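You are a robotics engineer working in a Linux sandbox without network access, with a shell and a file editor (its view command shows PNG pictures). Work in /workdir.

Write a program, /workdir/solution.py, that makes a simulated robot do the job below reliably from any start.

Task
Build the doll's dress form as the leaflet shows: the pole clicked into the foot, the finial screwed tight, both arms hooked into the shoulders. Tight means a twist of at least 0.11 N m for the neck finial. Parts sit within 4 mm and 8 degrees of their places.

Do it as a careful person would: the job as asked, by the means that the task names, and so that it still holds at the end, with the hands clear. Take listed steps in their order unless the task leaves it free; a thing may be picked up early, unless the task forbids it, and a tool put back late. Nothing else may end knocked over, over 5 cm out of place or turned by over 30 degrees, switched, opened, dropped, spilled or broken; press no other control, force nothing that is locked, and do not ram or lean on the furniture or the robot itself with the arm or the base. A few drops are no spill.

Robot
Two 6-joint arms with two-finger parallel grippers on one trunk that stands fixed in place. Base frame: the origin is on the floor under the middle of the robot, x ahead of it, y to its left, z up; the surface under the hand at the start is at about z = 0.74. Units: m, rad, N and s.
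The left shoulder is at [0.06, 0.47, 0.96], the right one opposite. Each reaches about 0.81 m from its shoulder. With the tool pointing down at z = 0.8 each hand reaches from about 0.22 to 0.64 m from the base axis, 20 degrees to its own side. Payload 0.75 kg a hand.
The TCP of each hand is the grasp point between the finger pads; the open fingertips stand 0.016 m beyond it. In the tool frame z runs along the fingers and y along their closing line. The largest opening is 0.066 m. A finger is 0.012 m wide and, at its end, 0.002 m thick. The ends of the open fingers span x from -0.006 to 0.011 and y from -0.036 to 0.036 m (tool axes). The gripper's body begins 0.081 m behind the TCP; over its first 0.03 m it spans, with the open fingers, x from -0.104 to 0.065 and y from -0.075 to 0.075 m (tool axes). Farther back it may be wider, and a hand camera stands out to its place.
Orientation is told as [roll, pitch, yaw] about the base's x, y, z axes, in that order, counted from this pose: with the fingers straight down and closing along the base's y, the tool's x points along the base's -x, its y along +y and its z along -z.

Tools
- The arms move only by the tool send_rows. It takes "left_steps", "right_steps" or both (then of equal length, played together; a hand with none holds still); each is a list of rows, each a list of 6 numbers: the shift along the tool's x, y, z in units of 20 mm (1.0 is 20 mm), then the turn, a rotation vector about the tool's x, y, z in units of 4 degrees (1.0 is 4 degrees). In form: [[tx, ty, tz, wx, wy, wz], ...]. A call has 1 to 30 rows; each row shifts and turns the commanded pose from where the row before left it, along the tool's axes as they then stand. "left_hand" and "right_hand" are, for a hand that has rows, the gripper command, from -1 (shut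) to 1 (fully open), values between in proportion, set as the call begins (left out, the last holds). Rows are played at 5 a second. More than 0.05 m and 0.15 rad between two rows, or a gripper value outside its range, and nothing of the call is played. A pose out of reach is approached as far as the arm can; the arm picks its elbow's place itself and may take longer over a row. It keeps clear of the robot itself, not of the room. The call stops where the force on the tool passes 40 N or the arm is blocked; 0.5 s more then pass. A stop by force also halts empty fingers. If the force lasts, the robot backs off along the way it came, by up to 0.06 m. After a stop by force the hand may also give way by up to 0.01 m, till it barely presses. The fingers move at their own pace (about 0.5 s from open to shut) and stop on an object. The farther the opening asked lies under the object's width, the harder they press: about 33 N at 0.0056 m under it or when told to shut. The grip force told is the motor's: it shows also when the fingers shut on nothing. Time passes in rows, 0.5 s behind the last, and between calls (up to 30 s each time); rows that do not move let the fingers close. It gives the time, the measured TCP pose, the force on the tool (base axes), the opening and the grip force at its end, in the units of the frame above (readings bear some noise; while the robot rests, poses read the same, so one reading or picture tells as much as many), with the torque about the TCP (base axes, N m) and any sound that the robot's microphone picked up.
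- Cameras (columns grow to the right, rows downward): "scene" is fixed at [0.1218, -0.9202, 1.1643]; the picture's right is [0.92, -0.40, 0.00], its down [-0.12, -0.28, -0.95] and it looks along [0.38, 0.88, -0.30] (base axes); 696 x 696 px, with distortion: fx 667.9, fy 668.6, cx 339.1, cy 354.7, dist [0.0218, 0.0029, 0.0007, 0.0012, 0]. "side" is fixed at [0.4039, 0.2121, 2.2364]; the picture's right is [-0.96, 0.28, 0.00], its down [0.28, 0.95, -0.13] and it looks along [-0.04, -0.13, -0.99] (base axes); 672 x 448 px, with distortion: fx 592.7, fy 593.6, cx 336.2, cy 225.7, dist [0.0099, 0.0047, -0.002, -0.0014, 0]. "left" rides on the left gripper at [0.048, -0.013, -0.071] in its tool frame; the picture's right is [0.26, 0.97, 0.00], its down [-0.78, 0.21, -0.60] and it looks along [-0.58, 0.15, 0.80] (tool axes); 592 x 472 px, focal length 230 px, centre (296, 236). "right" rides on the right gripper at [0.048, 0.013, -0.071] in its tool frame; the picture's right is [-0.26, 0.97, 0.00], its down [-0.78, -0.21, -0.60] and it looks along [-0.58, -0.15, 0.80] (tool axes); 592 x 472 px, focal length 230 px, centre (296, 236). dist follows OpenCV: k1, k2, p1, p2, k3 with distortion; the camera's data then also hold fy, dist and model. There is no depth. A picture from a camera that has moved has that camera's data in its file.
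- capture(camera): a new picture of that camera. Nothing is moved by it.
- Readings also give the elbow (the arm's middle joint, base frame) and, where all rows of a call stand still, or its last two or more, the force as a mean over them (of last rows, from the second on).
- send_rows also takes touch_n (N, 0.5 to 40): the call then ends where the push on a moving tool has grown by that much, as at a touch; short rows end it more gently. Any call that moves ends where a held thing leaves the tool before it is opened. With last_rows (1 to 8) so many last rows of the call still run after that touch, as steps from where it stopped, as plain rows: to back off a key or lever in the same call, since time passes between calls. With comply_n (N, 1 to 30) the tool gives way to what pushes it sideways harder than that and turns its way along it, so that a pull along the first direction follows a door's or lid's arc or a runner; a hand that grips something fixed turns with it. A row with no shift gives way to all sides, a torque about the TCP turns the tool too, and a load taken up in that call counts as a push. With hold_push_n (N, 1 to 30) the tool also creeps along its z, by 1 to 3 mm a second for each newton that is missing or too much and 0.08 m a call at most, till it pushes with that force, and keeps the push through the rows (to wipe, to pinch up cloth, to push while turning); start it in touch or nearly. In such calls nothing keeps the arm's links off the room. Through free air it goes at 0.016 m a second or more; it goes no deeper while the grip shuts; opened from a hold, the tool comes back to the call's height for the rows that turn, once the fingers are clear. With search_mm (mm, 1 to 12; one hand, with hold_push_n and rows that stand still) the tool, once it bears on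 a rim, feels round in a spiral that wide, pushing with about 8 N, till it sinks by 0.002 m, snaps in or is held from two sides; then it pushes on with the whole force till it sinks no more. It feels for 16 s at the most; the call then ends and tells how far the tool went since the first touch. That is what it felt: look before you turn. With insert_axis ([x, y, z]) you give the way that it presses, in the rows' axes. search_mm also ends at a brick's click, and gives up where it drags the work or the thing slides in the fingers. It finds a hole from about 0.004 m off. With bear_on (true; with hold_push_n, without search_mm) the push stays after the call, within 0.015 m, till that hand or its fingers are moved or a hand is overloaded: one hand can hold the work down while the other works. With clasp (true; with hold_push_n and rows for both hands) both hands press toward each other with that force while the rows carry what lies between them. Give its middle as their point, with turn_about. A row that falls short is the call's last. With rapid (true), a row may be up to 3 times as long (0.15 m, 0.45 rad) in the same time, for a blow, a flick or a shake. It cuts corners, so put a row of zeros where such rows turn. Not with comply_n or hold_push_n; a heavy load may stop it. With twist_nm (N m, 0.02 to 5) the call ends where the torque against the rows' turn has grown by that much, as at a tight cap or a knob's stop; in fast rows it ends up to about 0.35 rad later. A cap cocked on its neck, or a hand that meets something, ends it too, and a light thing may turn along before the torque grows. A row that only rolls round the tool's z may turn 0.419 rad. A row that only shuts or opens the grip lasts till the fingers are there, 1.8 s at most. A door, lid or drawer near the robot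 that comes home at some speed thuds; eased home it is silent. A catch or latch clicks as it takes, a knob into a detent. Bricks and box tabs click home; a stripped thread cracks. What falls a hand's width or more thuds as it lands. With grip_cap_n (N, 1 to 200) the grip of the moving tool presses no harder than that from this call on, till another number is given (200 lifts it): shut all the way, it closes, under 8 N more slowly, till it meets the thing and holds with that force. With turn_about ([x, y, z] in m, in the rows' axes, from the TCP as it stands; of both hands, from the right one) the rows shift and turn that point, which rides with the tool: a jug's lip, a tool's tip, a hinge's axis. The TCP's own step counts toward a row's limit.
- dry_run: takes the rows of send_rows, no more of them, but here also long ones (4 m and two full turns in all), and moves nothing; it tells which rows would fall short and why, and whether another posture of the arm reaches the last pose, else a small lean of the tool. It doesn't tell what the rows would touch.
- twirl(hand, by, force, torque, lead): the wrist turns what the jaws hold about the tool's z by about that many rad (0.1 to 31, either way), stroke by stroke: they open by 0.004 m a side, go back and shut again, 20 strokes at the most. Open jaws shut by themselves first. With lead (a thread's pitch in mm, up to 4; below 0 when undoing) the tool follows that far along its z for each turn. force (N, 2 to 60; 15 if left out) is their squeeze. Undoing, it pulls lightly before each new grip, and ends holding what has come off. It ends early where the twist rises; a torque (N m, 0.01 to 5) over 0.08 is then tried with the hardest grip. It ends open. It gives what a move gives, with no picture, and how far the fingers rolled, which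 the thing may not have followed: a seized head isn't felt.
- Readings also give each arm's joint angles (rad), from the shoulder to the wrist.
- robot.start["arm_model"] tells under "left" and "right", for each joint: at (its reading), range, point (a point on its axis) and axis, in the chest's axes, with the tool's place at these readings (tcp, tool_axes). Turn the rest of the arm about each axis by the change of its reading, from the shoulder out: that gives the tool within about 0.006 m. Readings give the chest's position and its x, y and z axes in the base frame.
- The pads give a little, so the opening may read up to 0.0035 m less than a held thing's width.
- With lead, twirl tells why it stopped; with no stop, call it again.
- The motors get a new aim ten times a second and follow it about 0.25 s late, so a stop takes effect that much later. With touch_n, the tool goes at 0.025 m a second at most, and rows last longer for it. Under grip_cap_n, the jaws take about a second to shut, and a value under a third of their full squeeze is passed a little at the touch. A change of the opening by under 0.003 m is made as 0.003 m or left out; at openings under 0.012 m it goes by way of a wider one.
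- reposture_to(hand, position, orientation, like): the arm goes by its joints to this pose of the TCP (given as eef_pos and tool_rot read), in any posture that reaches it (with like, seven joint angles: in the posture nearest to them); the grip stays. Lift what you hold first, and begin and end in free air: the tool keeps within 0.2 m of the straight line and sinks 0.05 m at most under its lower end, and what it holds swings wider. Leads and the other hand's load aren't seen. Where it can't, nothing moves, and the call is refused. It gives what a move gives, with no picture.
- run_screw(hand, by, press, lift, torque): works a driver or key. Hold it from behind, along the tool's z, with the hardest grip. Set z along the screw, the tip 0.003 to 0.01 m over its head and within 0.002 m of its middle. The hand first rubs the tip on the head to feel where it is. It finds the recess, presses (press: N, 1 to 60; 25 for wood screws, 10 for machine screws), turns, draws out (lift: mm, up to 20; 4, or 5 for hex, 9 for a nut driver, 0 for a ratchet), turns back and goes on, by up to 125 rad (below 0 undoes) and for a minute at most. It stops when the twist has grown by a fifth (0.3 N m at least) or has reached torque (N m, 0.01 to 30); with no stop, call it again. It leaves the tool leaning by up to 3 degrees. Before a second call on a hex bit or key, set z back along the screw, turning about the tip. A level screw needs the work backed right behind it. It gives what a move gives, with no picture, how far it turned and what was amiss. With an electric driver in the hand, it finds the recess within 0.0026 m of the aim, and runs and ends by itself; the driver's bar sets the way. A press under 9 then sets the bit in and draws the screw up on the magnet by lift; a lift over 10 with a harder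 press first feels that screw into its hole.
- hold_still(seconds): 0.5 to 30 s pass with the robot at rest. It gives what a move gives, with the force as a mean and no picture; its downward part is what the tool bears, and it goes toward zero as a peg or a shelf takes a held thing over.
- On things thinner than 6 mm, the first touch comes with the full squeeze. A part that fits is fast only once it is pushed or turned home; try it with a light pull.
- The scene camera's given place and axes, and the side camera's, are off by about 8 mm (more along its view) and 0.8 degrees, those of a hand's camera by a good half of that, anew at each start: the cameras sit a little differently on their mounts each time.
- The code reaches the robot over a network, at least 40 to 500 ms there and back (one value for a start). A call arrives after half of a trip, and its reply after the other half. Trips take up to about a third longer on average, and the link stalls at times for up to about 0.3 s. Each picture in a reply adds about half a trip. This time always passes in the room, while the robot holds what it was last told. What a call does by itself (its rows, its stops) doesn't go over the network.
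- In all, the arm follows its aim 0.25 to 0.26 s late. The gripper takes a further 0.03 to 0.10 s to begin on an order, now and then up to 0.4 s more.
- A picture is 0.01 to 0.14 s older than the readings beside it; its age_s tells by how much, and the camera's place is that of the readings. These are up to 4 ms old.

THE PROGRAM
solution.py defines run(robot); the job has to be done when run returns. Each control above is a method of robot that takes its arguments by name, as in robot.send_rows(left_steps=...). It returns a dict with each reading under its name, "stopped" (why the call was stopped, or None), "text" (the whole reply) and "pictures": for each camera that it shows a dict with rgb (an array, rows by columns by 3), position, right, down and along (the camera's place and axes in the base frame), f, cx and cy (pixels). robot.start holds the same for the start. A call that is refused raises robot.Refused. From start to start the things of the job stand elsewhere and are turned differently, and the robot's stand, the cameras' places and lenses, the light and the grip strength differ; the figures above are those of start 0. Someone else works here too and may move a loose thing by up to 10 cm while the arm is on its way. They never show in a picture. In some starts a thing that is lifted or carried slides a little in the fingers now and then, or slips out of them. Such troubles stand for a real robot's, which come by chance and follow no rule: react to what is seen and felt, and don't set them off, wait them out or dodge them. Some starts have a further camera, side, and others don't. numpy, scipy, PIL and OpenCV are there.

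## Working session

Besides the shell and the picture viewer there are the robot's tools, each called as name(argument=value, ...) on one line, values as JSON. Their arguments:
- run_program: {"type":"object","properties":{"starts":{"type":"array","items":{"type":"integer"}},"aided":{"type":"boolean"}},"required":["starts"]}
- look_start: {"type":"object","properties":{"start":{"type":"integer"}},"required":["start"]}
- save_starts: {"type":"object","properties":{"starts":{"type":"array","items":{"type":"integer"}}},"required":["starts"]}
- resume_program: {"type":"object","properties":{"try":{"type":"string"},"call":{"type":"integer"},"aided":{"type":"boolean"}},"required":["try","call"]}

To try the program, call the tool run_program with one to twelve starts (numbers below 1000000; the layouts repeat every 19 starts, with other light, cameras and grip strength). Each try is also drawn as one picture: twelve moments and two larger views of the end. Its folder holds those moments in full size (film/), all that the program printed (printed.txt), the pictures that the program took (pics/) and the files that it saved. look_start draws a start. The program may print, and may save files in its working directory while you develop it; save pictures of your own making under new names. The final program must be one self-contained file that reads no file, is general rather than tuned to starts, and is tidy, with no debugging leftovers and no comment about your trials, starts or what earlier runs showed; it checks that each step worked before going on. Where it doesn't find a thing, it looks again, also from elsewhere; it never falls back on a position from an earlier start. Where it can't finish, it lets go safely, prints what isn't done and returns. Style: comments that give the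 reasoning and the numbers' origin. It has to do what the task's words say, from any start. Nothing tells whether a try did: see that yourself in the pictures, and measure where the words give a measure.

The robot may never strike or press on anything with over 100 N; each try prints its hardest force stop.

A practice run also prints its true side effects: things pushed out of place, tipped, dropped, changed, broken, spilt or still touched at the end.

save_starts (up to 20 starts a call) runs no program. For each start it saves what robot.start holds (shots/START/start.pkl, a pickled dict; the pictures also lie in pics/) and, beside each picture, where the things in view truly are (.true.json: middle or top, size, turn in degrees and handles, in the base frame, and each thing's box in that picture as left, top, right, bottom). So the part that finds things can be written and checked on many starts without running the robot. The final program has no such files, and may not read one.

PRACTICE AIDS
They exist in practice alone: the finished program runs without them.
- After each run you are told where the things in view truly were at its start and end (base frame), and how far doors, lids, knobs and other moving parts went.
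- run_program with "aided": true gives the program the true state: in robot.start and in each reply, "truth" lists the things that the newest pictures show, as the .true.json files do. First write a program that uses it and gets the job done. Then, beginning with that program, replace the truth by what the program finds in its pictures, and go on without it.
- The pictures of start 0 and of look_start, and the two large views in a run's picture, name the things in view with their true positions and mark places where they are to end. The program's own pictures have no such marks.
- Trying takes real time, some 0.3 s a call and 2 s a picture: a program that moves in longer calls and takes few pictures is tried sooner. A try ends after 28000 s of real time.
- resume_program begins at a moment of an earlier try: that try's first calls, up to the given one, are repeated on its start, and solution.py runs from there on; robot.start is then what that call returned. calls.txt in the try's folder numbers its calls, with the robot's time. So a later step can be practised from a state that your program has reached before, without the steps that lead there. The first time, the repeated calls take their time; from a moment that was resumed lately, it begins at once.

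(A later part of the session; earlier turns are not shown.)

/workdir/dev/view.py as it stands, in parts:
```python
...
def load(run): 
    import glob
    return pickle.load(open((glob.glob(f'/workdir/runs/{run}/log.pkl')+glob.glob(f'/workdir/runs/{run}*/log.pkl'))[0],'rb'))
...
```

View /workdir/pics/v.png

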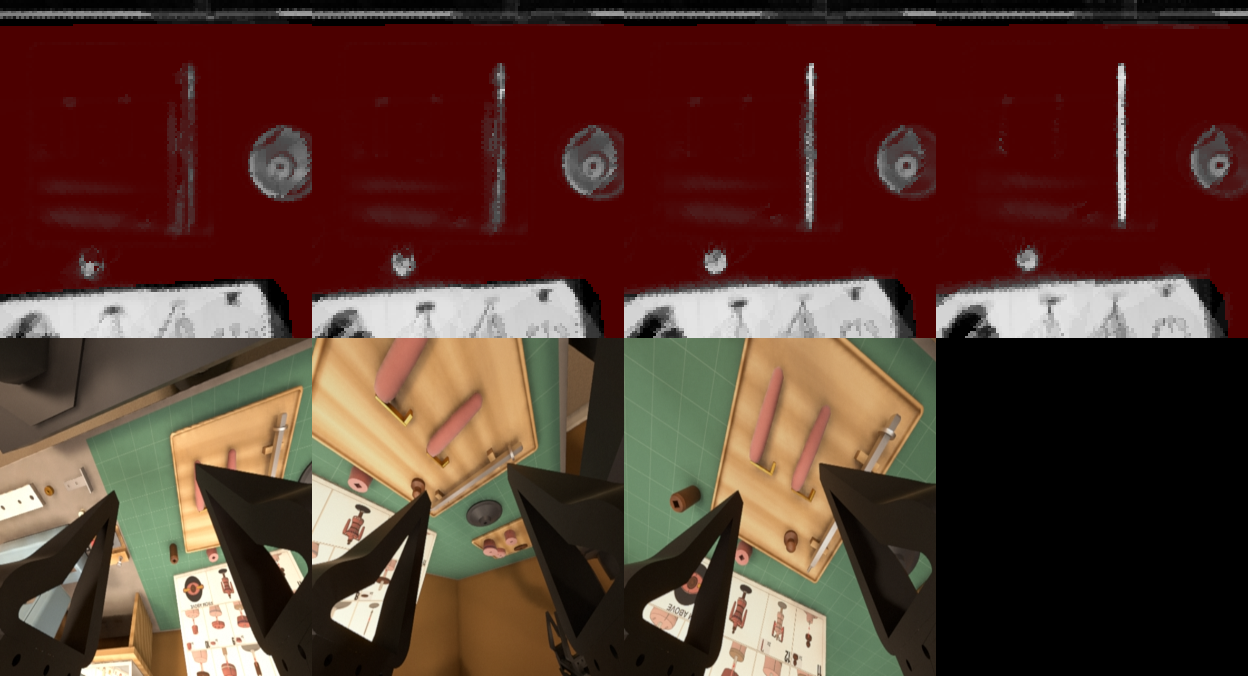

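```bash
cd /workdir/dev; grep -n "ups\|resting" src/*.py | cut -c1-190; python3 - <<'E'
import pickle
s=pickle.load(open('/workdir/shots/0/start.pkl','rb'));print(s['arm_model']['left']['range'])
E
grep -h "seated" ../runs/0{29,32}*/dbg.txt | awk '{print $(NF>0?4:4), ($5=="True"||$5=="False")?$5" "$6:$6" "$7}' | sort | awk '{k=$1" "$2; v[k]=v[k]" "$3} END{for(k in v) print k, v[k]}' | sort | cut -c1-200
```

```text
src/e_parts.py:12:    def __init__(self, name, colour, shape, period, grip_height, width, sides, ups=(Z,), flip=0, end=(0, 0, 0)):
src/e_parts.py:17:        self.ups = [unit(np.array(up, float)) for up in ups]      # which of its directions is up where it rests
src/f_wchart.py:55:def resting(part, up):
src/f_wchart.py:72:        T, score = pose(R=rot(yaw * DEG * Z)) @ resting(part, up), 0
src/f_wchart.py:90:def fit_resting(part, T, views, shift, turn, solids, rough=False):
src/f_wchart.py:116:        fits = [fit_resting(part, T, views, 3 * MM, 5 * DEG, solids, rough=True)
src/f_wchart.py:117:                for up in part.ups for T in likely_poses(part, up, filled, furnishing)]
src/i_search.py:61:        T, support = fit_resting(part, part.pose, views, 3 * MM, 4 * DEG, self.solids([part]))
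src/j_hand.py:67:        points, up = self.obstacles([part]), max(part.ups, key=lambda up: up @ like[2, :3])
src/j_hand.py:70:            T = T @ resting(part, up)
[[-3.05433, 3.05433], [-1.81514, 1.22173], [0.0, 0.0], [0.03491, 3.10669], [-3.05433, 3.05433], [-1.8326, 2.19911], [-3.05433, 3.05433]]
chest False  0.11
chest True  0.65 0.70 0.71 0.79 0.81 0.87 0.87
finial True  0.49 0.51 0.55 0.55 0.56 0.60 0.60 0.61 0.68 0.72 0.73 0.74 0.74 0.79
first False  0.06 0.08 0.08 0.09 0.09 0.15 0.24 0.40 0.40 0.56 0.59 0.60 0.75
first True  0.55 0.57 0.61 0.66 0.67 0.69 0.73 0.73
hip False  0.15
hip True  0.76 0.83 0.84 0.87 0.88 0.91 0.92 0.97
lower True  0.79 0.84 0.84 0.91 0.92 0.94 0.97
neck True  0.58 0.59 0.64 0.69 0.72 0.72 0.82
second False  0.51 0.63
second True  0.61 0.65 0.71 0.72
shoulder True  0.61 0.61 0.67 0.69 0.73 0.79 0.84
sleeve False  0.09 0.10
sleeve True  0.68 0.72 0.78 0.81 0.81 0.85 0.86 0.89 0.92
upper True  0.77 0.82 0.83 0.84 0.89 0.93 0.93 0.95
waist True  0.78 0.83 0.86 0.87 0.88 0.91 0.93
```

```bash
cd /workdir/dev; ls; wc -l src/*; cat src/a_head.py src/b_arm.py src/c_grid.py
```

```text
__pycache__
an1.py
an10.py
an11.py
an12.py
an13.py
an2.py
an3.py
an4.py
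an5.py
an6.py
an7.py
an8.py
an9.py
bot.py
build.py
cal1.pkl
cal1.py
cal2.py
carve.py
cmp.py
col.py
dims.py
dims2.py
ed.py
exp
fake.py
fing.py
fv.py
grid0.py
gridfit.py
kin.py
lagfit.py
lagfit2.py
lib.py
mont.py
mv.py
off.py
plot.py
res.py
rp.py
shapes0.py
src
src_028
src_032
stiff.py
sv.py
t1.py
t10.py
t11.py
t12.py
t13.py
t14.py
t2.py
t3.py
t4.py
t5.py
t6.py
t7.py
t8.py
t9.py
tl.py
tq.py
true025.pkl
truths.py
view.py
vz.py
yw.py
   90 src/a_head.py
  120 src/b_arm.py
  160 src/c_grid.py
  114 src/d_shape.py
   57 src/e_parts.py
  157 src/f_vision.py
  123 src/f_wchart.py
  142 src/g_move.py
  132 src/h_room.py
   89 src/i_search.py
  168 src/j_hand.py
  361 src/k_job.py
 1713 total
"""Build the doll's dress form as the leaflet shows."""
import collections
import contextlib
import copy
import functools
import itertools

import cv2
import numpy as np

TABLE = 0.74              # height of the bench, from the task's text
MM = 1e-3
DEG = np.pi / 180
X, Y, Z = np.eye(3)


class Stuck(Exception):
    """A step could not be done."""


class Lost(Stuck):
    """A part is not where it was thought to be."""


# ---------------------------------------------------------------------------
# Poses are 4 x 4 matrices.

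def unit(v):
    return v / np.maximum(np.linalg.norm(v, axis=-1, keepdims=True), 1e-12)


def norm(v):
    return float(np.linalg.norm(v))


def rot(vector):
    return cv2.Rodrigues(np.asarray(vector, float))[0]


def rotvec(R):
    return cv2.Rodrigues(np.ascontiguousarray(R[:3, :3]))[0].ravel()


def pose(p=(0, 0, 0), R=np.eye(3)):
    T = np.eye(4)
    T[:3, :3], T[:3, 3] = R, p
    return T


def inv(T):
    return pose(-T[:3, :3].T @ T[:3, 3], T[:3, :3].T)


def apply(T, points):
    return np.asarray(points) @ T[:3, :3].T + T[:3, 3]


def moved(T, shift=(0, 0, 0), turn=(0, 0, 0)):
    """T shifted, and turned about its own origin, both in the outer frame's axes."""
    return pose(T[:3, 3] + shift, rot(turn) @ T[:3, :3])


def offset(T, goal):
    """The shift and the turn that `moved` needs to take T to the goal."""
    return np.r_[goal[:3, 3] - T[:3, 3], rotvec(goal[:3, :3] @ T[:3, :3].T)]


def apart(T, U):
    """The distance between two poses, with turns counted at 0.2 m, the length of a hand."""
    return norm(offset(T, U) * np.repeat([1, 0.2], 3))


def wrap(angle, period=2 * np.pi):
    return (angle + period / 2) % period - period / 2


def heading(v):
    return float(np.arctan2(v[1], v[0]))


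def level(azimuth):
    return np.array([np.cos(azimuth), np.sin(azimuth), 0.0])


DOWN = np.diag([-1.0, 1.0, -1.0])      # the tool's axes at roll = pitch = yaw = 0


def hand_pose(p, azimuth, tilt):
    """Fingers down, then tipped by `tilt` toward `azimuth`; the closing line stays level."""
    return pose(p, rot(azimuth * Z) @ rot(-tilt * Y) @ DOWN)


# ---------------------------------------------------------------------------
# The arms

JOINTS = [0, 1, 3, 4, 5, 6]            # the third of the seven readings is always zero
LINK_TO_TOOL = np.array([[0, 0, 1.0], [0, 1, 0], [-1, 0, 0]])


class Arm:
    """Kinematics of one arm, and what is known of its state.

    `bias` (added to the joint readings) and `mount` (the camera on the tool) are
    found from the pictures, see Calibration.
    """

    # Fitted to where moves end: by how much (rad) a joint sags per metre of the hand's lever,
    # and by how much it trails its command, without load and per metre of that lever.
    SAG = np.array([0, 52, 26, 78, 22, 0]) * 1e-3
    FRICTION, GEAR_FRICTION = np.array([[2, 2, 6.5, 2.5, 2.5, 1.5], [0, 39, 0, 0, 0, 0]]) * 1e-3
    STIFFNESS = np.array([100, 240, 450, 60, 200, 10])   # N m per rad, from readings while pressing

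    def __init__(self, name, start):
        self.name = name
        self.side = 1 if name == "right" else -1      # the left arm is the right one's mirror image
        model = start["arm_model"][name]
        points = np.array(model["point"]) + np.round(start["chest position"], 3)
        tcp = np.array(model["tcp"]) + np.round(start["chest position"], 3)
        self.shoulder = points[1]
        upper = points[3] - points[1]
        self.lengths = norm(upper), norm(points[5] - points[3]), norm(tcp - points[5])
        self.crank = np.arccos(upper[2] / norm(upper)) - model["at"][1]
        self.limits = np.array(model["range"])[JOINTS]
        self.q = np.array(model["at"])[JOINTS]
        self.command = self.fk(self.q)
        self.told_mount = inv(self.command) @ camera_pose(start["pictures"][name])
        self.mount = self.told_mount
        self.bias = np.zeros(6)
        self.droop = np.zeros(6)                      # what `lead` leaves over, learnt from where moves end
        self.held = None
        self.mat_colour = None
        self.read(start)

    def frames(self, q):
        """The tool's pose, and a point on each joint's axis with that axis."""
        upper, fore, tool = self.lengths
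        base = rot(self.side * q[0] * Z)
        forearm = base @ rot((q[1] + q[2] - np.pi / 2) * Y)
        rolled = forearm @ rot(self.side * q[3] * X)
        hand = rolled @ rot(q[4] * Y) @ rot(self.side * q[5] * X)
        elbow = self.shoulder + upper * base @ [np.sin(q[1] + self.crank), 0, np.cos(q[1] + self.crank)]
        wrist = elbow + fore * forearm[:, 0]
        points = np.array([self.shoulder, self.shoulder, elbow, wrist, wrist, wrist])
        axes = np.array([self.side * Z, base[:, 1], base[:, 1], self.side * forearm[:, 0],
                         rolled[:, 1], self.side * hand[:, 0]])
        return pose(wrist + tool * hand[:, 0], hand @ LINK_TO_TOOL), points, axes

    def fk(self, q):
        return self.frames(q)[0]

    def jacobian(self, q, point=(0, 0, 0)):
        """How a point of the tool (tool axes) shifts, and the tool turns, with the joints."""
        T, points, axes = self.frames(q)
        return np.r_[np.cross(axes, apply(T, point) - points).T, axes.T]

    def ik(self, T):
        """Joint angles with the elbow up and the wrist bent down, or None if out of reach."""
        upper, fore, tool = self.lengths
        v = T[:3, 3] - tool * T[:3, 2] - self.shoulder
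        r = norm(v)
        if not 0.1 < r < upper + fore:
            return None
        lean = np.arccos(v[2] / r) - np.arccos((upper ** 2 + r ** 2 - fore ** 2) / (2 * upper * r))
        bend = np.arccos((r ** 2 - upper ** 2 - fore ** 2) / (2 * upper * fore))
        forearm = rot(heading(v) * Z) @ rot((lean + bend - np.pi / 2) * Y)
        W = forearm.T @ T[:3, :3] @ LINK_TO_TOOL.T
        return np.array([self.side * heading(v), lean - self.crank, bend + self.crank,
                         self.side * np.arctan2(W[1, 0], -W[2, 0]), np.arccos(np.clip(W[0, 0], -1, 1)),
                         self.side * np.arctan2(W[0, 1], W[0, 2])])

    def ease(self, T):
        """How far (rad) the posture for T is from a joint's end, a stretched elbow or a straight wrist."""
        q = self.ik(T)
        if q is None:
            return -1.0
        ends = np.minimum(q - self.bias - self.limits[:, 0], self.limits[:, 1] - q + self.bias)
        return min(ends.min(), q[2] - self.crank - 0.2, q[4] - 0.15, 2.5 - abs(q[3]))

    def lead(self, q, way=0):
        """The command that lets the joints rest at the readings q, when they last went this way (-1 to 1 each)."""
        lever = self.jacobian(q, -0.1 * Z)[2]
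        return self.fk(q + self.droop + self.SAG * lever + way * (self.FRICTION + self.GEAR_FRICTION * np.abs(lever)))

    def read(self, reply):
        """Take over a reply. The TCP's position is told finer than the joint angles, so it refines them."""
        q = np.array(reply[self.name + "_joint angles"])[JOINTS]
        J = self.jacobian(q)[:3]
        miss = np.array(reply[self.name + "_eef_pos"]) - self.fk(q)[:3, 3]
        self.q = q + J.T @ np.linalg.solve(J @ J.T + 0.01 * np.eye(3), miss)
        self.gap = reply[self.name + "_finger_gap"]
        self.force = np.array(reply[self.name + "_force"])

    @property
    def tool(self):
        """Where the tool truly is."""
        return self.fk(self.q + self.bias)

    def release(self):
        """Note that the held part is free now, where the hand has it."""
        part, self.held = self.held, None
        part.pose = self.tool @ part.pose
        return part

    def outward(self, point):
        return heading(point - self.shoulder)


def camera_pose(picture):
    U, _, V = np.linalg.svd(np.c_[picture["right"], picture["down"], picture["along"]])
    return pose(picture["position"], U @ V)


# ---------------------------------------------------------------------------
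# Self-calibration. The readings are off by millimetres and degrees, while the fits have
# 0.3 mm of play. The cutting mat's ruled squares give a hand camera's true pose.

SQUARE = 0.05             # the ruling's pitch, measured against the trays' known size


def mat_mask(rgb):
    r, g, b = cv2.GaussianBlur(rgb.astype(np.float32), (0, 0), 1.5).transpose(2, 0, 1)
    green = (g > 1.08 * r) & (g > 1.05 * b)
    if green.sum() < 500:
        return np.zeros(green.shape, np.uint8)
    green &= g > 0.42 * np.percentile(g[green], 75)      # the black fingers mirror the mat dimly
    return cv2.morphologyEx(green.astype(np.uint8), cv2.MORPH_CLOSE, np.ones((3, 3)))


def ruling_points(rgb):
    """Points on the crests of the mat's pale lines, and the lines' normals, in pixels."""
    mat = cv2.erode(mat_mask(rgb), np.ones((11, 11))) > 0
    if not mat.any():
        return np.zeros((0, 2)), np.zeros((0, 2))
    light = np.log(cv2.GaussianBlur(rgb.astype(np.float32) @ np.float32([.45, .4, .15]), (0, 0), 1.2) + 8)
    gx, gy, xx, yy, xy = (cv2.Sobel(light, -1, i, j) / (8 if i + j == 1 else 4)
                          for i, j in ((1, 0), (0, 1), (2, 0), (0, 2), (1, 1)))
    curve = np.maximum(np.hypot((xx - yy) / 2, xy) - (xx + yy) / 2, 1e-6)
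    angle = 0.5 * np.arctan2(-2 * xy, yy - xx)
    to_crest = (gx * np.cos(angle) + gy * np.sin(angle)) / curve
    grain = 1.48 * np.median(np.abs(xx[mat]))
    crest = mat & (np.abs(to_crest) < 0.6) & (curve > max(2.5 * grain, 0.003))
    crest[:3] = crest[-3:] = crest[:, :3] = crest[:, -3:] = False
    _, labels, stats, _ = cv2.connectedComponentsWithStats(crest.astype(np.uint8))
    crest &= stats[labels, cv2.CC_STAT_AREA] >= 8
    c, s, total = (cv2.GaussianBlur(crest * curve * w, (0, 0), 2.5)
                   for w in (np.cos(2 * angle), np.sin(2 * angle), 1))
    crest &= np.hypot(c, s) > 0.8 * total                # straight runs only, no crossings
    v, u = np.nonzero(crest)
    own, mean = angle[crest], 0.5 * np.arctan2(s, c)[crest]
    points = np.c_[u, v] + to_crest[crest][:, None] * np.c_[np.cos(own), np.sin(own)]
    return points, np.c_[np.cos(mean), np.sin(mean)]


def pose_over_mat(picture, guess, slack):
    """The camera's pose in the mat's frame (lines at whole squares, the mat at z = 0).

    Returns it with its information matrix, or None if too little ruling shows.
    `slack` is how far (rad) the guess's turn may be off.
    """
    uv, n = ruling_points(picture["rgb"])
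    p, R = guess[:3, 3], guess[:3, :3]
    rays = np.c_[(uv - (picture["cx"], picture["cy"])) / picture["f"], np.ones(len(uv))]
    steep = unit(rays) @ R[2] < -0.3
    rays, n = rays[steep], n[steep]
    if len(rays) < 150:
        return None
    # The turn: each bit of line spans a plane with the camera that must hold the x or the y axis.
    planes = unit(np.cross(rays, np.c_[-n[:, 1], n[:, 0], np.zeros(len(n))]))
    for scale in (0.12, 0.08, 0.05, 0.03, 0.03, 0.03):
        W = planes @ R.T
        k = (np.abs(W[:, 0]) < np.abs(W[:, 1])).astype(int)      # the coordinate that the line keeps
        along = np.eye(3)[1 - k]
        r, J = (W * along).sum(1), np.cross(W, along)
        w = 0.1 / (scale * (1 + (r / scale) ** 2)) ** 2
        R = rot(-np.linalg.solve((J.T * w) @ J + np.eye(3) / slack ** 2,
                                 (J.T * w) @ r + rotvec(R @ guess[:3, :3].T) / slack ** 2)) @ R
    rays, k = rays[np.abs(r) < 0.08], k[np.abs(r) < 0.08]
    if min(k.sum(), (1 - k).sum()) < 40:
        return None
    # The height at which the lines repeat with the right pitch; their phase gives x and y.
    i, D = np.arange(len(k)), rays @ R.T
    heights = p[2] + np.arange(-0.4, 0.4, 0.02) * slack
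    waves = unit(D)[:, 2] ** 2 * np.exp(-2j * np.pi * heights[:, None] * D[i, k] / D[:, 2] / SQUARE)
    waves = np.c_[waves[:, k == 0].sum(1), waves[:, k == 1].sum(1)]
    best = np.abs(waves).sum(1).argmax()
    xy = -np.angle(waves[best]) / (2 * np.pi) * SQUARE
    p = np.r_[p[:2] + wrap(xy - p[:2], SQUARE), heights[best]]
    # All six together, on the points' distance from their lines in pixels.
    for scale in (4, 3, 2, 1.5, 1, 0.7, 0.5, 0.5):
        D = rays @ R.T
        line = np.round((p[k] - p[2] * D[i, k] / D[:, 2]) / SQUARE) * SQUARE
        plane, by_shift = np.zeros((2, len(k), 3))
        plane[i, k], plane[:, 2] = -p[2], p[k] - line
        by_shift[i, k], by_shift[:, 2] = D[:, 2], -D[i, k]
        gain = picture["f"] / np.linalg.norm((plane @ R)[:, :2], axis=1)
        r, J = (plane * D).sum(1) * gain, np.c_[by_shift, np.cross(D, plane)] * gain[:, None]
        w = 1 / (1 + (r / scale) ** 2) ** 2
        info = (J.T * w) @ J + 10 * np.eye(6)
        step = -np.linalg.solve(info, (J.T * w) @ r)
        p, R = p + step[:3], rot(step[3:]) @ R
    # Neighbouring points err alike, so each counts as if good to 1 px though they scatter by 0.2.
    return (pose(p, R), info) if np.mean(np.abs(r) < 1) > 0.85 else None


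class Calibration:
    """Least squares for both arms' joint biases and camera mounts and for where the mat lies."""

    # Expected sizes: per arm six biases, the mount's shift and turn; then the mat's x, y and turn.
    SPREAD = np.r_[np.tile(np.r_[.008, .005, .005, .03, .02, .08, [.004] * 3, [.008] * 3], 2), 1, 1, .01]
    # What the model leaves unexplained in one picture.
    NOISE = np.diag(np.r_[[0.3 * MM] * 3, [1.2e-3] * 3] ** 2)

    def __init__(self, arms):
        self.arms = arms
        self.x = np.zeros(len(self.SPREAD))
        self.sights = []

    @property
    def mat(self):
        return pose((self.x[24], self.x[25], TABLE), rot(self.x[26] * Z))

    def count(self, arm):
        return sum(sight[0] is arm for sight in self.sights)

    def locate(self, arm, picture):
        """The true pose of the camera for a new picture, which also betters the calibration."""
        q = arm.ik(camera_pose(picture) @ inv(arm.told_mount))
        if q is not None and np.abs(q - arm.q).max() < 0.2:
            arm.q = q
        settled = self.count(arm) >= 5
        guess = arm.tool @ arm.mount
        tries = (pose_over_mat(picture, inv(self.mat) @ guess, slack) for slack in (0.07, 0.03, 0.01)[2 * settled:])
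        found = next(filter(None, tries), None)
        if found is None:
            return guess
        seen, cov = found[0], np.linalg.inv(found[1])
        miss = offset(guess, self.mat @ seen)
        if settled and (norm(miss[:3]) > 8 * MM or norm(miss[3:]) > 2 * DEG):
            return guess
        if not settled:
            # All squares look alike. The camera's turn and height, which don't hang on that,
            # first take out most of the arm's error; then the nearest square is the right one.
            self.solve(self.sights + [(arm, arm.q, seen, cov + np.diag([1, 1, 0, 0, 0, 0]))])
            place = (inv(self.mat) @ arm.tool @ arm.mount)[:2, 3]
            seen[:2, 3] = place + wrap(seen[:2, 3] - place, SQUARE)
        self.sights.append((arm, arm.q, seen, cov))
        self.solve(self.sights)
        guess = arm.tool @ arm.mount
        step = self.NOISE @ np.linalg.solve(self.NOISE + cov, offset(guess, self.mat @ seen))
        return moved(guess, step[:3], step[3:])

    def solve(self, sights):
        for _ in range(3 if len(sights) < 16 else 1):
            H, g = np.diag(self.SPREAD ** -2), -self.x / self.SPREAD ** 2
            for arm, q, seen, cov in sights:
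                T, at = arm.fk(q + arm.bias), 12 * self.arms.index(arm)
                camera = self.mat @ seen
                J = np.zeros((6, len(self.x)))
                J[:, at:at + 6] = arm.jacobian(q + arm.bias, arm.mount[:3, 3])
                J[:3, at + 6:at + 9] = J[3:, at + 9:at + 12] = T[:3, :3]
                J[0, 24] = J[1, 25] = J[5, 26] = -1
                J[:3, 26] = -np.cross(Z, camera[:3, 3] - self.mat[:3, 3])
                miss, W = offset(T @ arm.mount, camera), np.linalg.inv(self.NOISE + cov)
                if self.count(arm) > 6:                  # a picture taken under load counts less
                    W /= max(1, miss @ W @ miss / 12)
                H += J.T @ W @ J
                g += J.T @ W @ miss
            self.x += np.linalg.solve(H, g)
            for arm, x in zip(self.arms, self.x[:24].reshape(2, 12)):
                arm.bias, arm.mount = x[:6].copy(), moved(arm.told_mount, x[6:9], x[9:])
```

```bash
cd /workdir/dev; cat src/d_shape.py src/e_parts.py src/f_vision.py
```

```text
# ---------------------------------------------------------------------------
# Shapes. A solid is a convex body: 18 rows (nx, ny, nz, d) with n . p <= d inside.

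def rings(*profile, sides=48, at=(0, 0, 0)):
    """Vertices [ring, corner] of a round or oval body from (z, radius) or (z, half x, half y), in mm."""
    z, a, b = np.array([(ring[0], ring[1], ring[-1]) for ring in profile], float).T[..., None]
    angle = 2 * np.pi * (np.arange(sides) + 0.5) / sides
    grow = np.sqrt(2) if sides == 4 else 1
    return (np.stack([grow * a * np.cos(angle), grow * b * np.sin(angle), z + 0 * angle], -1) + at) * MM


def boxes(*profile):
    """Vertices of a square-cornered body from (z, x from, x to, y from, y to), in mm."""
    return np.array([[(x1, y1, z), (x0, y1, z), (x0, y0, z), (x1, y0, z)] for z, x0, x1, y0, y1 in profile]) * MM


def side_normals(V):
    W = np.roll(V, -1, 1)
    return unit(np.cross(W[1:] - V[:-1], V[1:] - W[:-1]))


def solids_of(V):
    V = V[:, ::max(1, V.shape[1] // 16)]
    N = side_normals(V)
    return np.array([np.r_[np.resize(np.c_[n, (n * low).sum(1)], (16, 4)), [[0, 0, -1, -low[0, 2]], [0, 0, 1, high[0, 2]]]]
                     for n, low, high in zip(N, V[:-1], V[1:])])


def carried(T, solids):
    n = solids[..., :3] @ T[:3, :3].T
    return np.concatenate([n, solids[..., 3:] + n @ T[:3, 3:]], -1)


def distance(solids, points):
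    """A lower bound on each point's distance from the nearest solid; negative inside."""
    return (solids[..., :3] @ points.T - solids[..., 3:]).max(1).min(0)


def hidden(solids, eye, points):
    """Which points the solids hide from the eye. They are shrunk a little, so none hides its own outline."""
    start = solids[..., :3] @ points.T - solids[..., 3:] + 0.3 * MM
    change = solids[..., :3] @ eye[:, None] - solids[..., 3:] + 0.3 * MM - start
    crossing = -start / np.where(np.abs(change) < 1e-12, 1e-12, change)
    enter, leave = np.where(change < 0, crossing, 0).max(1), np.where(change >= 0, crossing, 1).min(1)
    return (np.minimum(leave, 1) > np.maximum(enter, 0)).any(0)


class Shape:
    """Edges (two ends, two face normals), solids and surface points of a rigid thing."""

    def __init__(self, bodies=(), holes=(), parts=()):
        edges, solids, points = [], [], []
        for V in bodies:
            W, N = np.roll(V, -1, 1), side_normals(V)
            cap = np.tile(Z, (1, V.shape[1], 1))
            faces = np.concatenate([-cap, N, cap])
            edges += [np.stack([V, W, faces[:-1], faces[1:]], 2), np.stack([V[:-1], V[1:], np.roll(N, 1, 1), N], 2)]
            solids.append(solids_of(V))
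            for low, high in zip(V[:-1], V[1:]):
                points += list(np.linspace(low, high, 2 + int(abs(high - low)[0, 2] / (12 * MM)))[:, ::max(1, len(low) // 16)])
        for V in holes:                                  # outlines on a top face; the normals make them sharp
            edges.append(np.stack([V, np.roll(V, -1, 1), Z + 0 * V, 0.5 * Z + 0 * V], 2))
        for shape, T in parts:
            edges.append(np.concatenate([apply(T, shape.edges[:, :2]), shape.edges[:, 2:] @ T[:3, :3].T], 1))
            solids.append(carried(T, shape.solids))
            points.append(apply(T, shape.points))
        self.edges = np.concatenate([e.reshape(-1, 4, 3) for e in edges])
        self.solids, self.points = np.concatenate(solids), np.concatenate(points)
        self.sharp = (self.edges[:, 2] * self.edges[:, 3]).sum(1) < 0.85

    def above(self, z):
        """The same thing with only those edges that reach over this height."""
        shape, keep = copy.copy(self), self.edges[:, :2, 2].max(1) > z
        shape.edges, shape.sharp = self.edges[keep], self.sharp[keep]
        return shape

    def outline(self, eye, step, limit=300):
        """Points that show as edges from the eye, about `step` rad apart, and the edges' directions."""
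        A, B, one, two = self.edges.transpose(1, 0, 2)
        sight = eye - (A + B) / 2
        one, two = (one * unit(sight)).sum(1), (two * unit(sight)).sum(1)
        shown = ((one > 0) != (two > 0)) | (self.sharp & (np.minimum(one, two) > 0.08))
        A, along, sight = A[shown], (B - A)[shown], sight[shown]
        span = np.linalg.norm(np.cross(along, sight), axis=1) / (sight ** 2).sum(1)
        span /= np.maximum(1, np.linalg.norm(along, axis=1) / 0.035)      # long edges tell no more than short ones
        ends = np.r_[0, np.cumsum(span)]
        step = max(step, ends[-1] / limit)
        at = np.arange(step / 2, ends[-1], step)
        k = np.searchsorted(ends, at) - 1
        points = A[k] + along[k] * ((at - ends[k]) / span[k])[:, None]
        seen = ~hidden(self.solids, eye, points)
        return points[seen], unit(along[k][seen])


# The gripper in the tool frame: the task's figures, filled in from pictures of one hand taken by the other.
FINGER = boxes((-81, -17, 19, 7, 28), (-46, -23, 26.5, 4, 29), (-40, -19, 23, 3, 24), (16.5, -4, 5.5, 0, 2.5))
HAND = [boxes((-112, -23, 25, -75, 75), (-81, -23, 25, -75, 75)),            # the fingers' rail
        boxes((-230, -28, 28, -32, 32), (-112, -28, 28, -32, 32)),           # the wrist
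        boxes((-140, -112, -23, -34, 34), (-108, -118, -23, -34, 34), (-81, -104, -23, -34, 34)),   # a bracket
        boxes((-100, 25, 65, -28, 28), (-66, 38, 62, -28, 28))]              # the camera
MIRROR = np.diag([1.0, -1, 1, 1])


def finger_poses(gap):
    return pose(gap / 2 * Y), MIRROR @ pose(gap / 2 * Y)


@functools.lru_cache(256)
def hand_shape(gap_mm, tips=True):
    """Its first six solids are the fingers. Without `tips` they lack the 25 mm that must come close to things."""
    finger = Shape([FINGER if tips else np.r_[FINGER[:-1], [FINGER[-1] + 0.45 * (FINGER[-2] - FINGER[-1])]]])
    return Shape(parts=[(finger, T) for T in finger_poses(gap_mm * MM)] + [(Shape(HAND), np.eye(4))])


# ---------------------------------------------------------------------------
# The kit. Sizes (mm) were measured in close pictures. Each part's z runs up the finished
# form from the middle of its underside, and its x along its longer width.

def square(z, x=0, half=(5.2, 5.2)):
    return rings((z, *half), sides=4, at=(x, 0, 0))


class Part:
    def __init__(self, name, colour, shape, period, grip_height, width, sides, ups=(Z,), flip=0, end=(0, 0, 0)):
        self.name, self.colour, self.shape = name, colour, shape
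        self.turns = [pose(R=rot(a * DEG * Z)) for a in range(0, 360, period)]      # which leave it the same
        self.grip_point, self.width = grip_height * MM * Z, width * MM
        self.sides = sides                               # the azimuths (degrees) from which a hand may take it
        self.ups = [unit(np.array(up, float)) for up in ups]      # which of its directions is up where it rests
        self.period, self.flip = period, flip            # flipped, the hand has its camera toward the part's top
        self.middle = (shape.points.min(0) + shape.points.max(0)) / 2 * Z
        self.height = shape.points[:, 2].max()
        self.end = np.array(end) * MM                    # its point that goes in first
        self.seat = None                                 # where it is to go, in the foot's frame
        self.rest = None                                 # where it was last picked up
        self.pose = None                                 # where it lies, or its pose in the hand that holds it


def kit():
    def block(name, colour, period, grip_height, *profile, slots=()):
        top = profile[-1][0]
        holes = [square(top)] + [square(top, x, (2.8, 5.85)) for x in slots]
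        width = 2 * np.interp(grip_height, [ring[0] for ring in profile], [ring[-1] for ring in profile])
        sides = range(0, 360, 180 if period == 180 else 15)      # ovals fit the jaws only crosswise
        return Part(name, colour, Shape([rings(*profile)], holes), period, grip_height, width, sides)

    ball = [(22.3 - 10.7 * np.cos(a), 10.7 * np.sin(a)) for a in np.linspace(0.5, 3.05, 9)]
    finial = Shape([rings((0, 16), (8.6, 16), (13.7, 6)), rings(*ball, sides=16)])
    pole = Shape([rings((0, 3.6), (3.5, 5), (240, 5), (244, 3.2), sides=4), rings((19, 11.8), (23, 11.8)),
                  rings((244, 2.8), (257.5, 2.8), sides=16)])
    arm = Shape([rings((0, 3), (1.5, 5.6), (4, 7.6), (8, 8.5), (53, 11.2), (96, 12), (108, 9.2), (110, 7.7), (112, 4.9),
                       sides=32),
                 boxes((112, -4, 38, -5, 5), (115, -4, 38, -5, 5)), boxes((96, 34, 38, -5, 5), (112, 34, 38, -5, 5))])
    lying = [(-0.12, 1, 0.03), (-0.12, -1, 0.03)]        # on its taper, with the hook's tip drooping
    return [block("foot", "iron", 90, 22, (0, 61.8), (6.9, 61.8), (10.6, 50), (20, 21.9), (27.8, 17.1)),
            Part("pole", "white", pole, 90, 120, 10, (0, 90, 180, 270), [X]),
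            block("sleeve", "brown", 90, 36, (0, 11.9), (3.8, 14.2), (46.2, 14.2), (50, 11.9)),
            block("hip", "pink", 180, 25, (0, 40.3, 25.5), (4.3, 44.2, 27.9), (14.1, 46, 29), (30, 43.6, 27.4),
                  (46, 36.9, 23.2)),
            block("lower disc", "brown", 180, 4, (0, 36.4, 22.9), (8.9, 36.4, 22.9)),
            block("waist", "pink", 180, 18, (0, 36, 22.7), (28, 36, 22.7)),
            block("upper disc", "brown", 180, 4, (0, 36.4, 22.9), (8.9, 36.4, 22.9)),
            block("chest", "pink", 180, 27, (0, 37.2, 23.3), (31, 46.3, 29.3), (36, 46, 29.1)),
            block("shoulder", "pink", 180, 10, (0, 46.3, 29.1), (8.1, 46.8, 29.4), (16.3, 43.3, 27.2),
                  (20.2, 33.6, 20.9), slots=(-26.1, 26.1)),
            block("neck", "pink", 90, 12, (0, 19), (24, 16)),
            Part("finial", "brown", finial, 15, 4, 32, range(0, 360, 15)),
            Part("first arm", "pink", arm, 360, 44, 21.4, (90, 270), lying, np.pi, (36, 0, 96)),
            Part("second arm", "pink", arm, 360, 44, 21.4, (90, 270), lying, np.pi, (36, 0, 96))]


# ---------------------------------------------------------------------------
# Seeing things

# Each material's shades as log(R/G), log(G/B) and log(G), less the mat's, which takes out the light and
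# the camera's cast. They are cluster means of measured pixels, from shadow to sheen.
COLOURS = {"mat": [(0, 0, 0)],
           "tray": [(.6, .32, -.3), (.56, .21, .04), (.52, .15, .26), (.45, .11, .4), (.28, .1, .3)],
           "pink": [(.92, .07, -.87), (.79, -.09, -.29), (.72, -.12, 0), (.58, -.14, .2)],
           "brown": [(.82, .44, -.95), (.76, .29, -.68), (.69, .12, -.43), (.58, -.02, -.2)],
           "iron": [(.36, -.17, -.55)],
           "white": [(.38, -.13, .3), (.28, -.21, .6)],
           "other": [(.6, .9, 0), (.35, -.05, -1.6)]}
SHADES = np.concatenate(list(COLOURS.values())).astype(np.float32)
COLOUR_OF_SHADE = np.repeat(np.eye(len(COLOURS), dtype=np.float32), [len(c) for c in COLOURS.values()], 0)


def log_colour(rgb):
    r, g, b = np.moveaxis(np.log(rgb + 4), -1, 0)
    return np.stack([r - g, g - b, g], -1)


def sample(image, uv):
    """The image at these pixel positions. OpenCV wants them as a table with rows of limited length."""
    count = uv[..., 0].size
    table = np.resize(uv.astype(np.float32), (count // 512 + 1, 512, 2))
    values = cv2.remap(image, table, None, cv2.INTER_LINEAR, borderMode=cv2.BORDER_REPLICATE)
    return values.reshape(-1, *image.shape[2:])[:count].reshape(uv.shape[:-1] + image.shape[2:])


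class View:
    """A hand camera's picture with its true pose, and where both hands were."""

    def __init__(self, picture, camera, owner, arms):
        self.camera, self.f, self.centre = camera, picture["f"], np.array([picture["cx"], picture["cy"]])
        self.rgb = cv2.GaussianBlur(picture["rgb"].astype(np.float32), (0, 0), 0.7)
        mat = mat_mask(picture["rgb"]) > 0
        if mat.mean() > 0.1 or owner.mat_colour is None:
            owner.mat_colour = np.median(log_colour(self.rgb[mat][::20]), 0) if mat.any() else np.zeros(3)
        self.mat_colour = owner.mat_colour
        self.tools = {arm: arm.tool for arm in arms}
        self.tools[owner] = camera @ inv(owner.mount)
        self.solids = np.concatenate([carried(self.tools[arm], hand_shape(round(arm.gap / MM)).solids[
            :6 if arm is owner else None]) for arm in arms])
        fingers = np.zeros(mat.shape, np.uint8)
        for T in finger_poses(owner.gap):
            uv = self.project(apply(self.tools[owner] @ T, FINGER))
            for i in range(len(uv) - 1):
                cv2.fillConvexPoly(fingers, cv2.convexHull(uv[i:i + 2].reshape(-1, 2).astype(np.int32)), 1)
        fingers[[0, -1]] = fingers[:, [0, -1]] = 1
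        self.margin = cv2.distanceTransform(1 - fingers, cv2.DIST_L2, 3)     # pixels to a finger or the border

    def project(self, points):
        c = apply(inv(self.camera), points)
        return self.centre + self.f * c[..., :2] / np.maximum(c[..., 2:], 2 * MM)

    def votes(self, points):
        """For each point, how likely (0 to 1) its pixel is of each of the COLOURS; all 0 where it doesn't show."""
        away = (log_colour(self.rgb[::2, ::2]) - self.mat_colour)[:, :, None] - SHADES
        odds = (1 + ((away / (0.045, 0.065, 0.35)) ** 2).sum(-1) / 4) ** -3 @ COLOUR_OF_SHADE
        odds *= (self.margin[::2, ::2, None] > 3) / (odds.sum(-1, keepdims=True) + 2e-3)
        u, v = np.clip(np.rint(self.project(points) / 2), 0, np.array(odds.shape[1::-1]) - 1).astype(int).T
        return odds.astype(np.float32)[v, u]

    def contrast(self, uv, normal, reach):
        """Edge strength across each point's edge, at half-pixel steps from -reach to reach."""
        across = np.arange(-reach - 0.5, reach + 0.6, 0.5)[:, None] * normal[:, None]
        strips = [sample(self.rgb, (uv + k * normal @ [[0, 1], [-1, 0]])[:, None] + across) for k in (-1.5, 0, 1.5)]
        mean = sum(strips) / 3
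        step = np.linalg.norm(mean[:, 2:] - mean[:, :-2], axis=-1)
        slant = np.linalg.norm(strips[2] - strips[0], axis=-1)[:, 1:-1] / 3
        return step, np.maximum(step - slant, 0) / (0.02 * mean[:, 1:-1].mean(-1) + 2)


def edge_points(shape, T, view, solids, pivot):
    """The shape's visible edge points in a view, their normals, and how each moves along its normal with T."""
    eye = apply(inv(T), view.camera[:3, 3])
    points, along = shape.outline(eye, 3 / view.f)
    uv = view.project(apply(T, points))
    margin = sample(view.margin, uv)
    keep = (uv > 3).all(1) & (uv < np.array(view.rgb.shape[1::-1]) - 4).all(1) & ((margin > 3) | (margin == 0))
    keep[keep] = ~hidden(np.r_[view.solids, solids], view.camera[:3, 3], apply(T, points[keep]))
    points, along, uv = points[keep], along[keep], uv[keep]
    R = (inv(view.camera) @ T)[:3, :3]
    plane = np.cross(points - eye, along)                # through the eye and the edge
    plane /= np.linalg.norm((plane @ R.T)[:, :2], axis=1, keepdims=True) + 1e-12
    gain = view.f / ((points - eye) @ R[2])
    return uv, (plane @ R.T)[:, :2], np.c_[plane, np.cross(points - pivot, plane)] * gain[:, None]


def nudged(T, step, pivot):
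    return T @ moved(pose(pivot), step[:3], step[3:]) @ pose(-pivot)


NO_SOLIDS = np.zeros((0, 18, 4))


def fit(shape, T, views, spread, pivot=np.zeros(3), held_by=None, solids=NO_SOLIDS):
    """The pose near T that lays the shape's edges on the pictures', and the share of them that is borne out.

    `spread` is how far T may be off: shifts along and turns about the shape's own axes at `pivot`.
    With `held_by`, T is in that hand's tool frame. `solids` may stand in the way.
    """
    spread, start, total = np.array(spread, float), T, np.zeros(6)
    random = np.random.default_rng(0)
    for stage in ("wide", "wide", 2, 1.5, 1.5):
        found = [(view, *edge_points(shape, view.tools[held_by] @ T if held_by else T, view, solids, pivot))
                 for view in views]
        found = [f for f in found if len(f[1])]
        if sum(len(f[1]) for f in found) < 15:
            return start, 0.0
        J = np.concatenate([f[3] for f in found]) * spread           # pixels per standard deviation
        rows, z = np.arange(len(J)), total / spread
        width = 1 if T is start else 0.3
        reach = stage if stage != "wide" else int(np.clip(3 * width * np.linalg.norm(J, axis=1).mean(), 3, 40))
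        step, strength = map(np.concatenate, zip(*(view.contrast(uv, n, reach) for view, uv, n, _ in found)))
        strength = (strength ** 2 / (strength ** 2 + 4)).astype(np.float32)
        if stage == "wide":
            # Try many poses at once and close in on the best, so that no single wrong edge can catch the fit.
            crest = strength * (step >= cv2.dilate(step, np.ones((1, 5))))
            crest = cv2.distanceTransform((crest < 0.3).astype(np.uint8).reshape(1, -1), cv2.DIST_L1, 3).reshape(step.shape) / 2
            mean, cov = np.zeros(6), np.eye(6) * (1.3 * width) ** 2
            for soft in np.geomspace(max(reach / 8, 1), 0.8, 5):
                tries = mean + np.r_[np.zeros((1, 6)), random.standard_normal((500, 6))] @ np.linalg.cholesky(cov).T
                at = np.clip(np.rint(2 * (tries @ J.T + reach)), 0, 4 * reach).astype(int)
                score = (1 / (1 + (crest / soft) ** 2))[rows, at].mean(1) - 0.004 * ((z + tries) ** 2).sum(1)
                best = tries[np.argsort(-score)[:25]]
                mean, cov = (best[0] + best.mean(0)) / 2, 1.3 * np.cov(best.T) + 1e-6 * np.eye(6)
            change = best[0]
        else:
            at = np.arange(-reach, reach + 0.1, 0.5)
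            peak = (step[:, 1:-1] >= step[:, 2:]) & (step[:, 1:-1] > step[:, :-2])
            k = (peak * step[:, 1:-1] * np.exp(-(at[1:-1] / reach) ** 2)).argmax(1) + 1
            a, b, c = step[rows, k - 1], step[rows, k], step[rows, k + 1]
            miss = at[k] + 0.25 * (a - c) / np.minimum(a - 2 * b + c, -1e-6) * peak[rows, k - 1]
            sure, change = strength[rows, k] * peak[rows, k - 1], np.zeros(6)
            for _ in range(4):
                w = sure / (1 + ((miss - J @ change) / 0.7) ** 2)
                change = np.linalg.solve((J.T * w) @ J + 2 * np.eye(6), (J.T * w) @ miss - 2 * z)
        total += change * spread
        T = nudged(start, total, pivot)
    return T, float(np.mean((sure > 0.25) & (np.abs(miss - J @ change) < 1)))


def squared(part, T, views):
    """T turned about the part's axis till the square hole in its top lies as the pictures show it."""
    angle = np.arange(48) * np.pi / 24
    # A circle of 6.2 mm runs outside the hole's sides and inside its dark corners.
    ring = apply(T, np.c_[6.2 * MM * np.cos(angle), 6.2 * MM * np.sin(angle), 0 * angle + part.height])
    wave = 0
    for view in views:
        uv, sight = view.project(ring), view.camera[:3, 3] - ring[0]
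        if sample(view.margin, uv).min() > 2:
            weight = max(0, sight @ T[:3, 2]) ** 2 / norm(sight) ** 4
            wave += weight * np.log(sample(view.rgb, uv).sum(1) + 12) @ np.exp(4j * angle)
    return T @ pose(R=rot(np.angle(wave) / 4 * Z))
```

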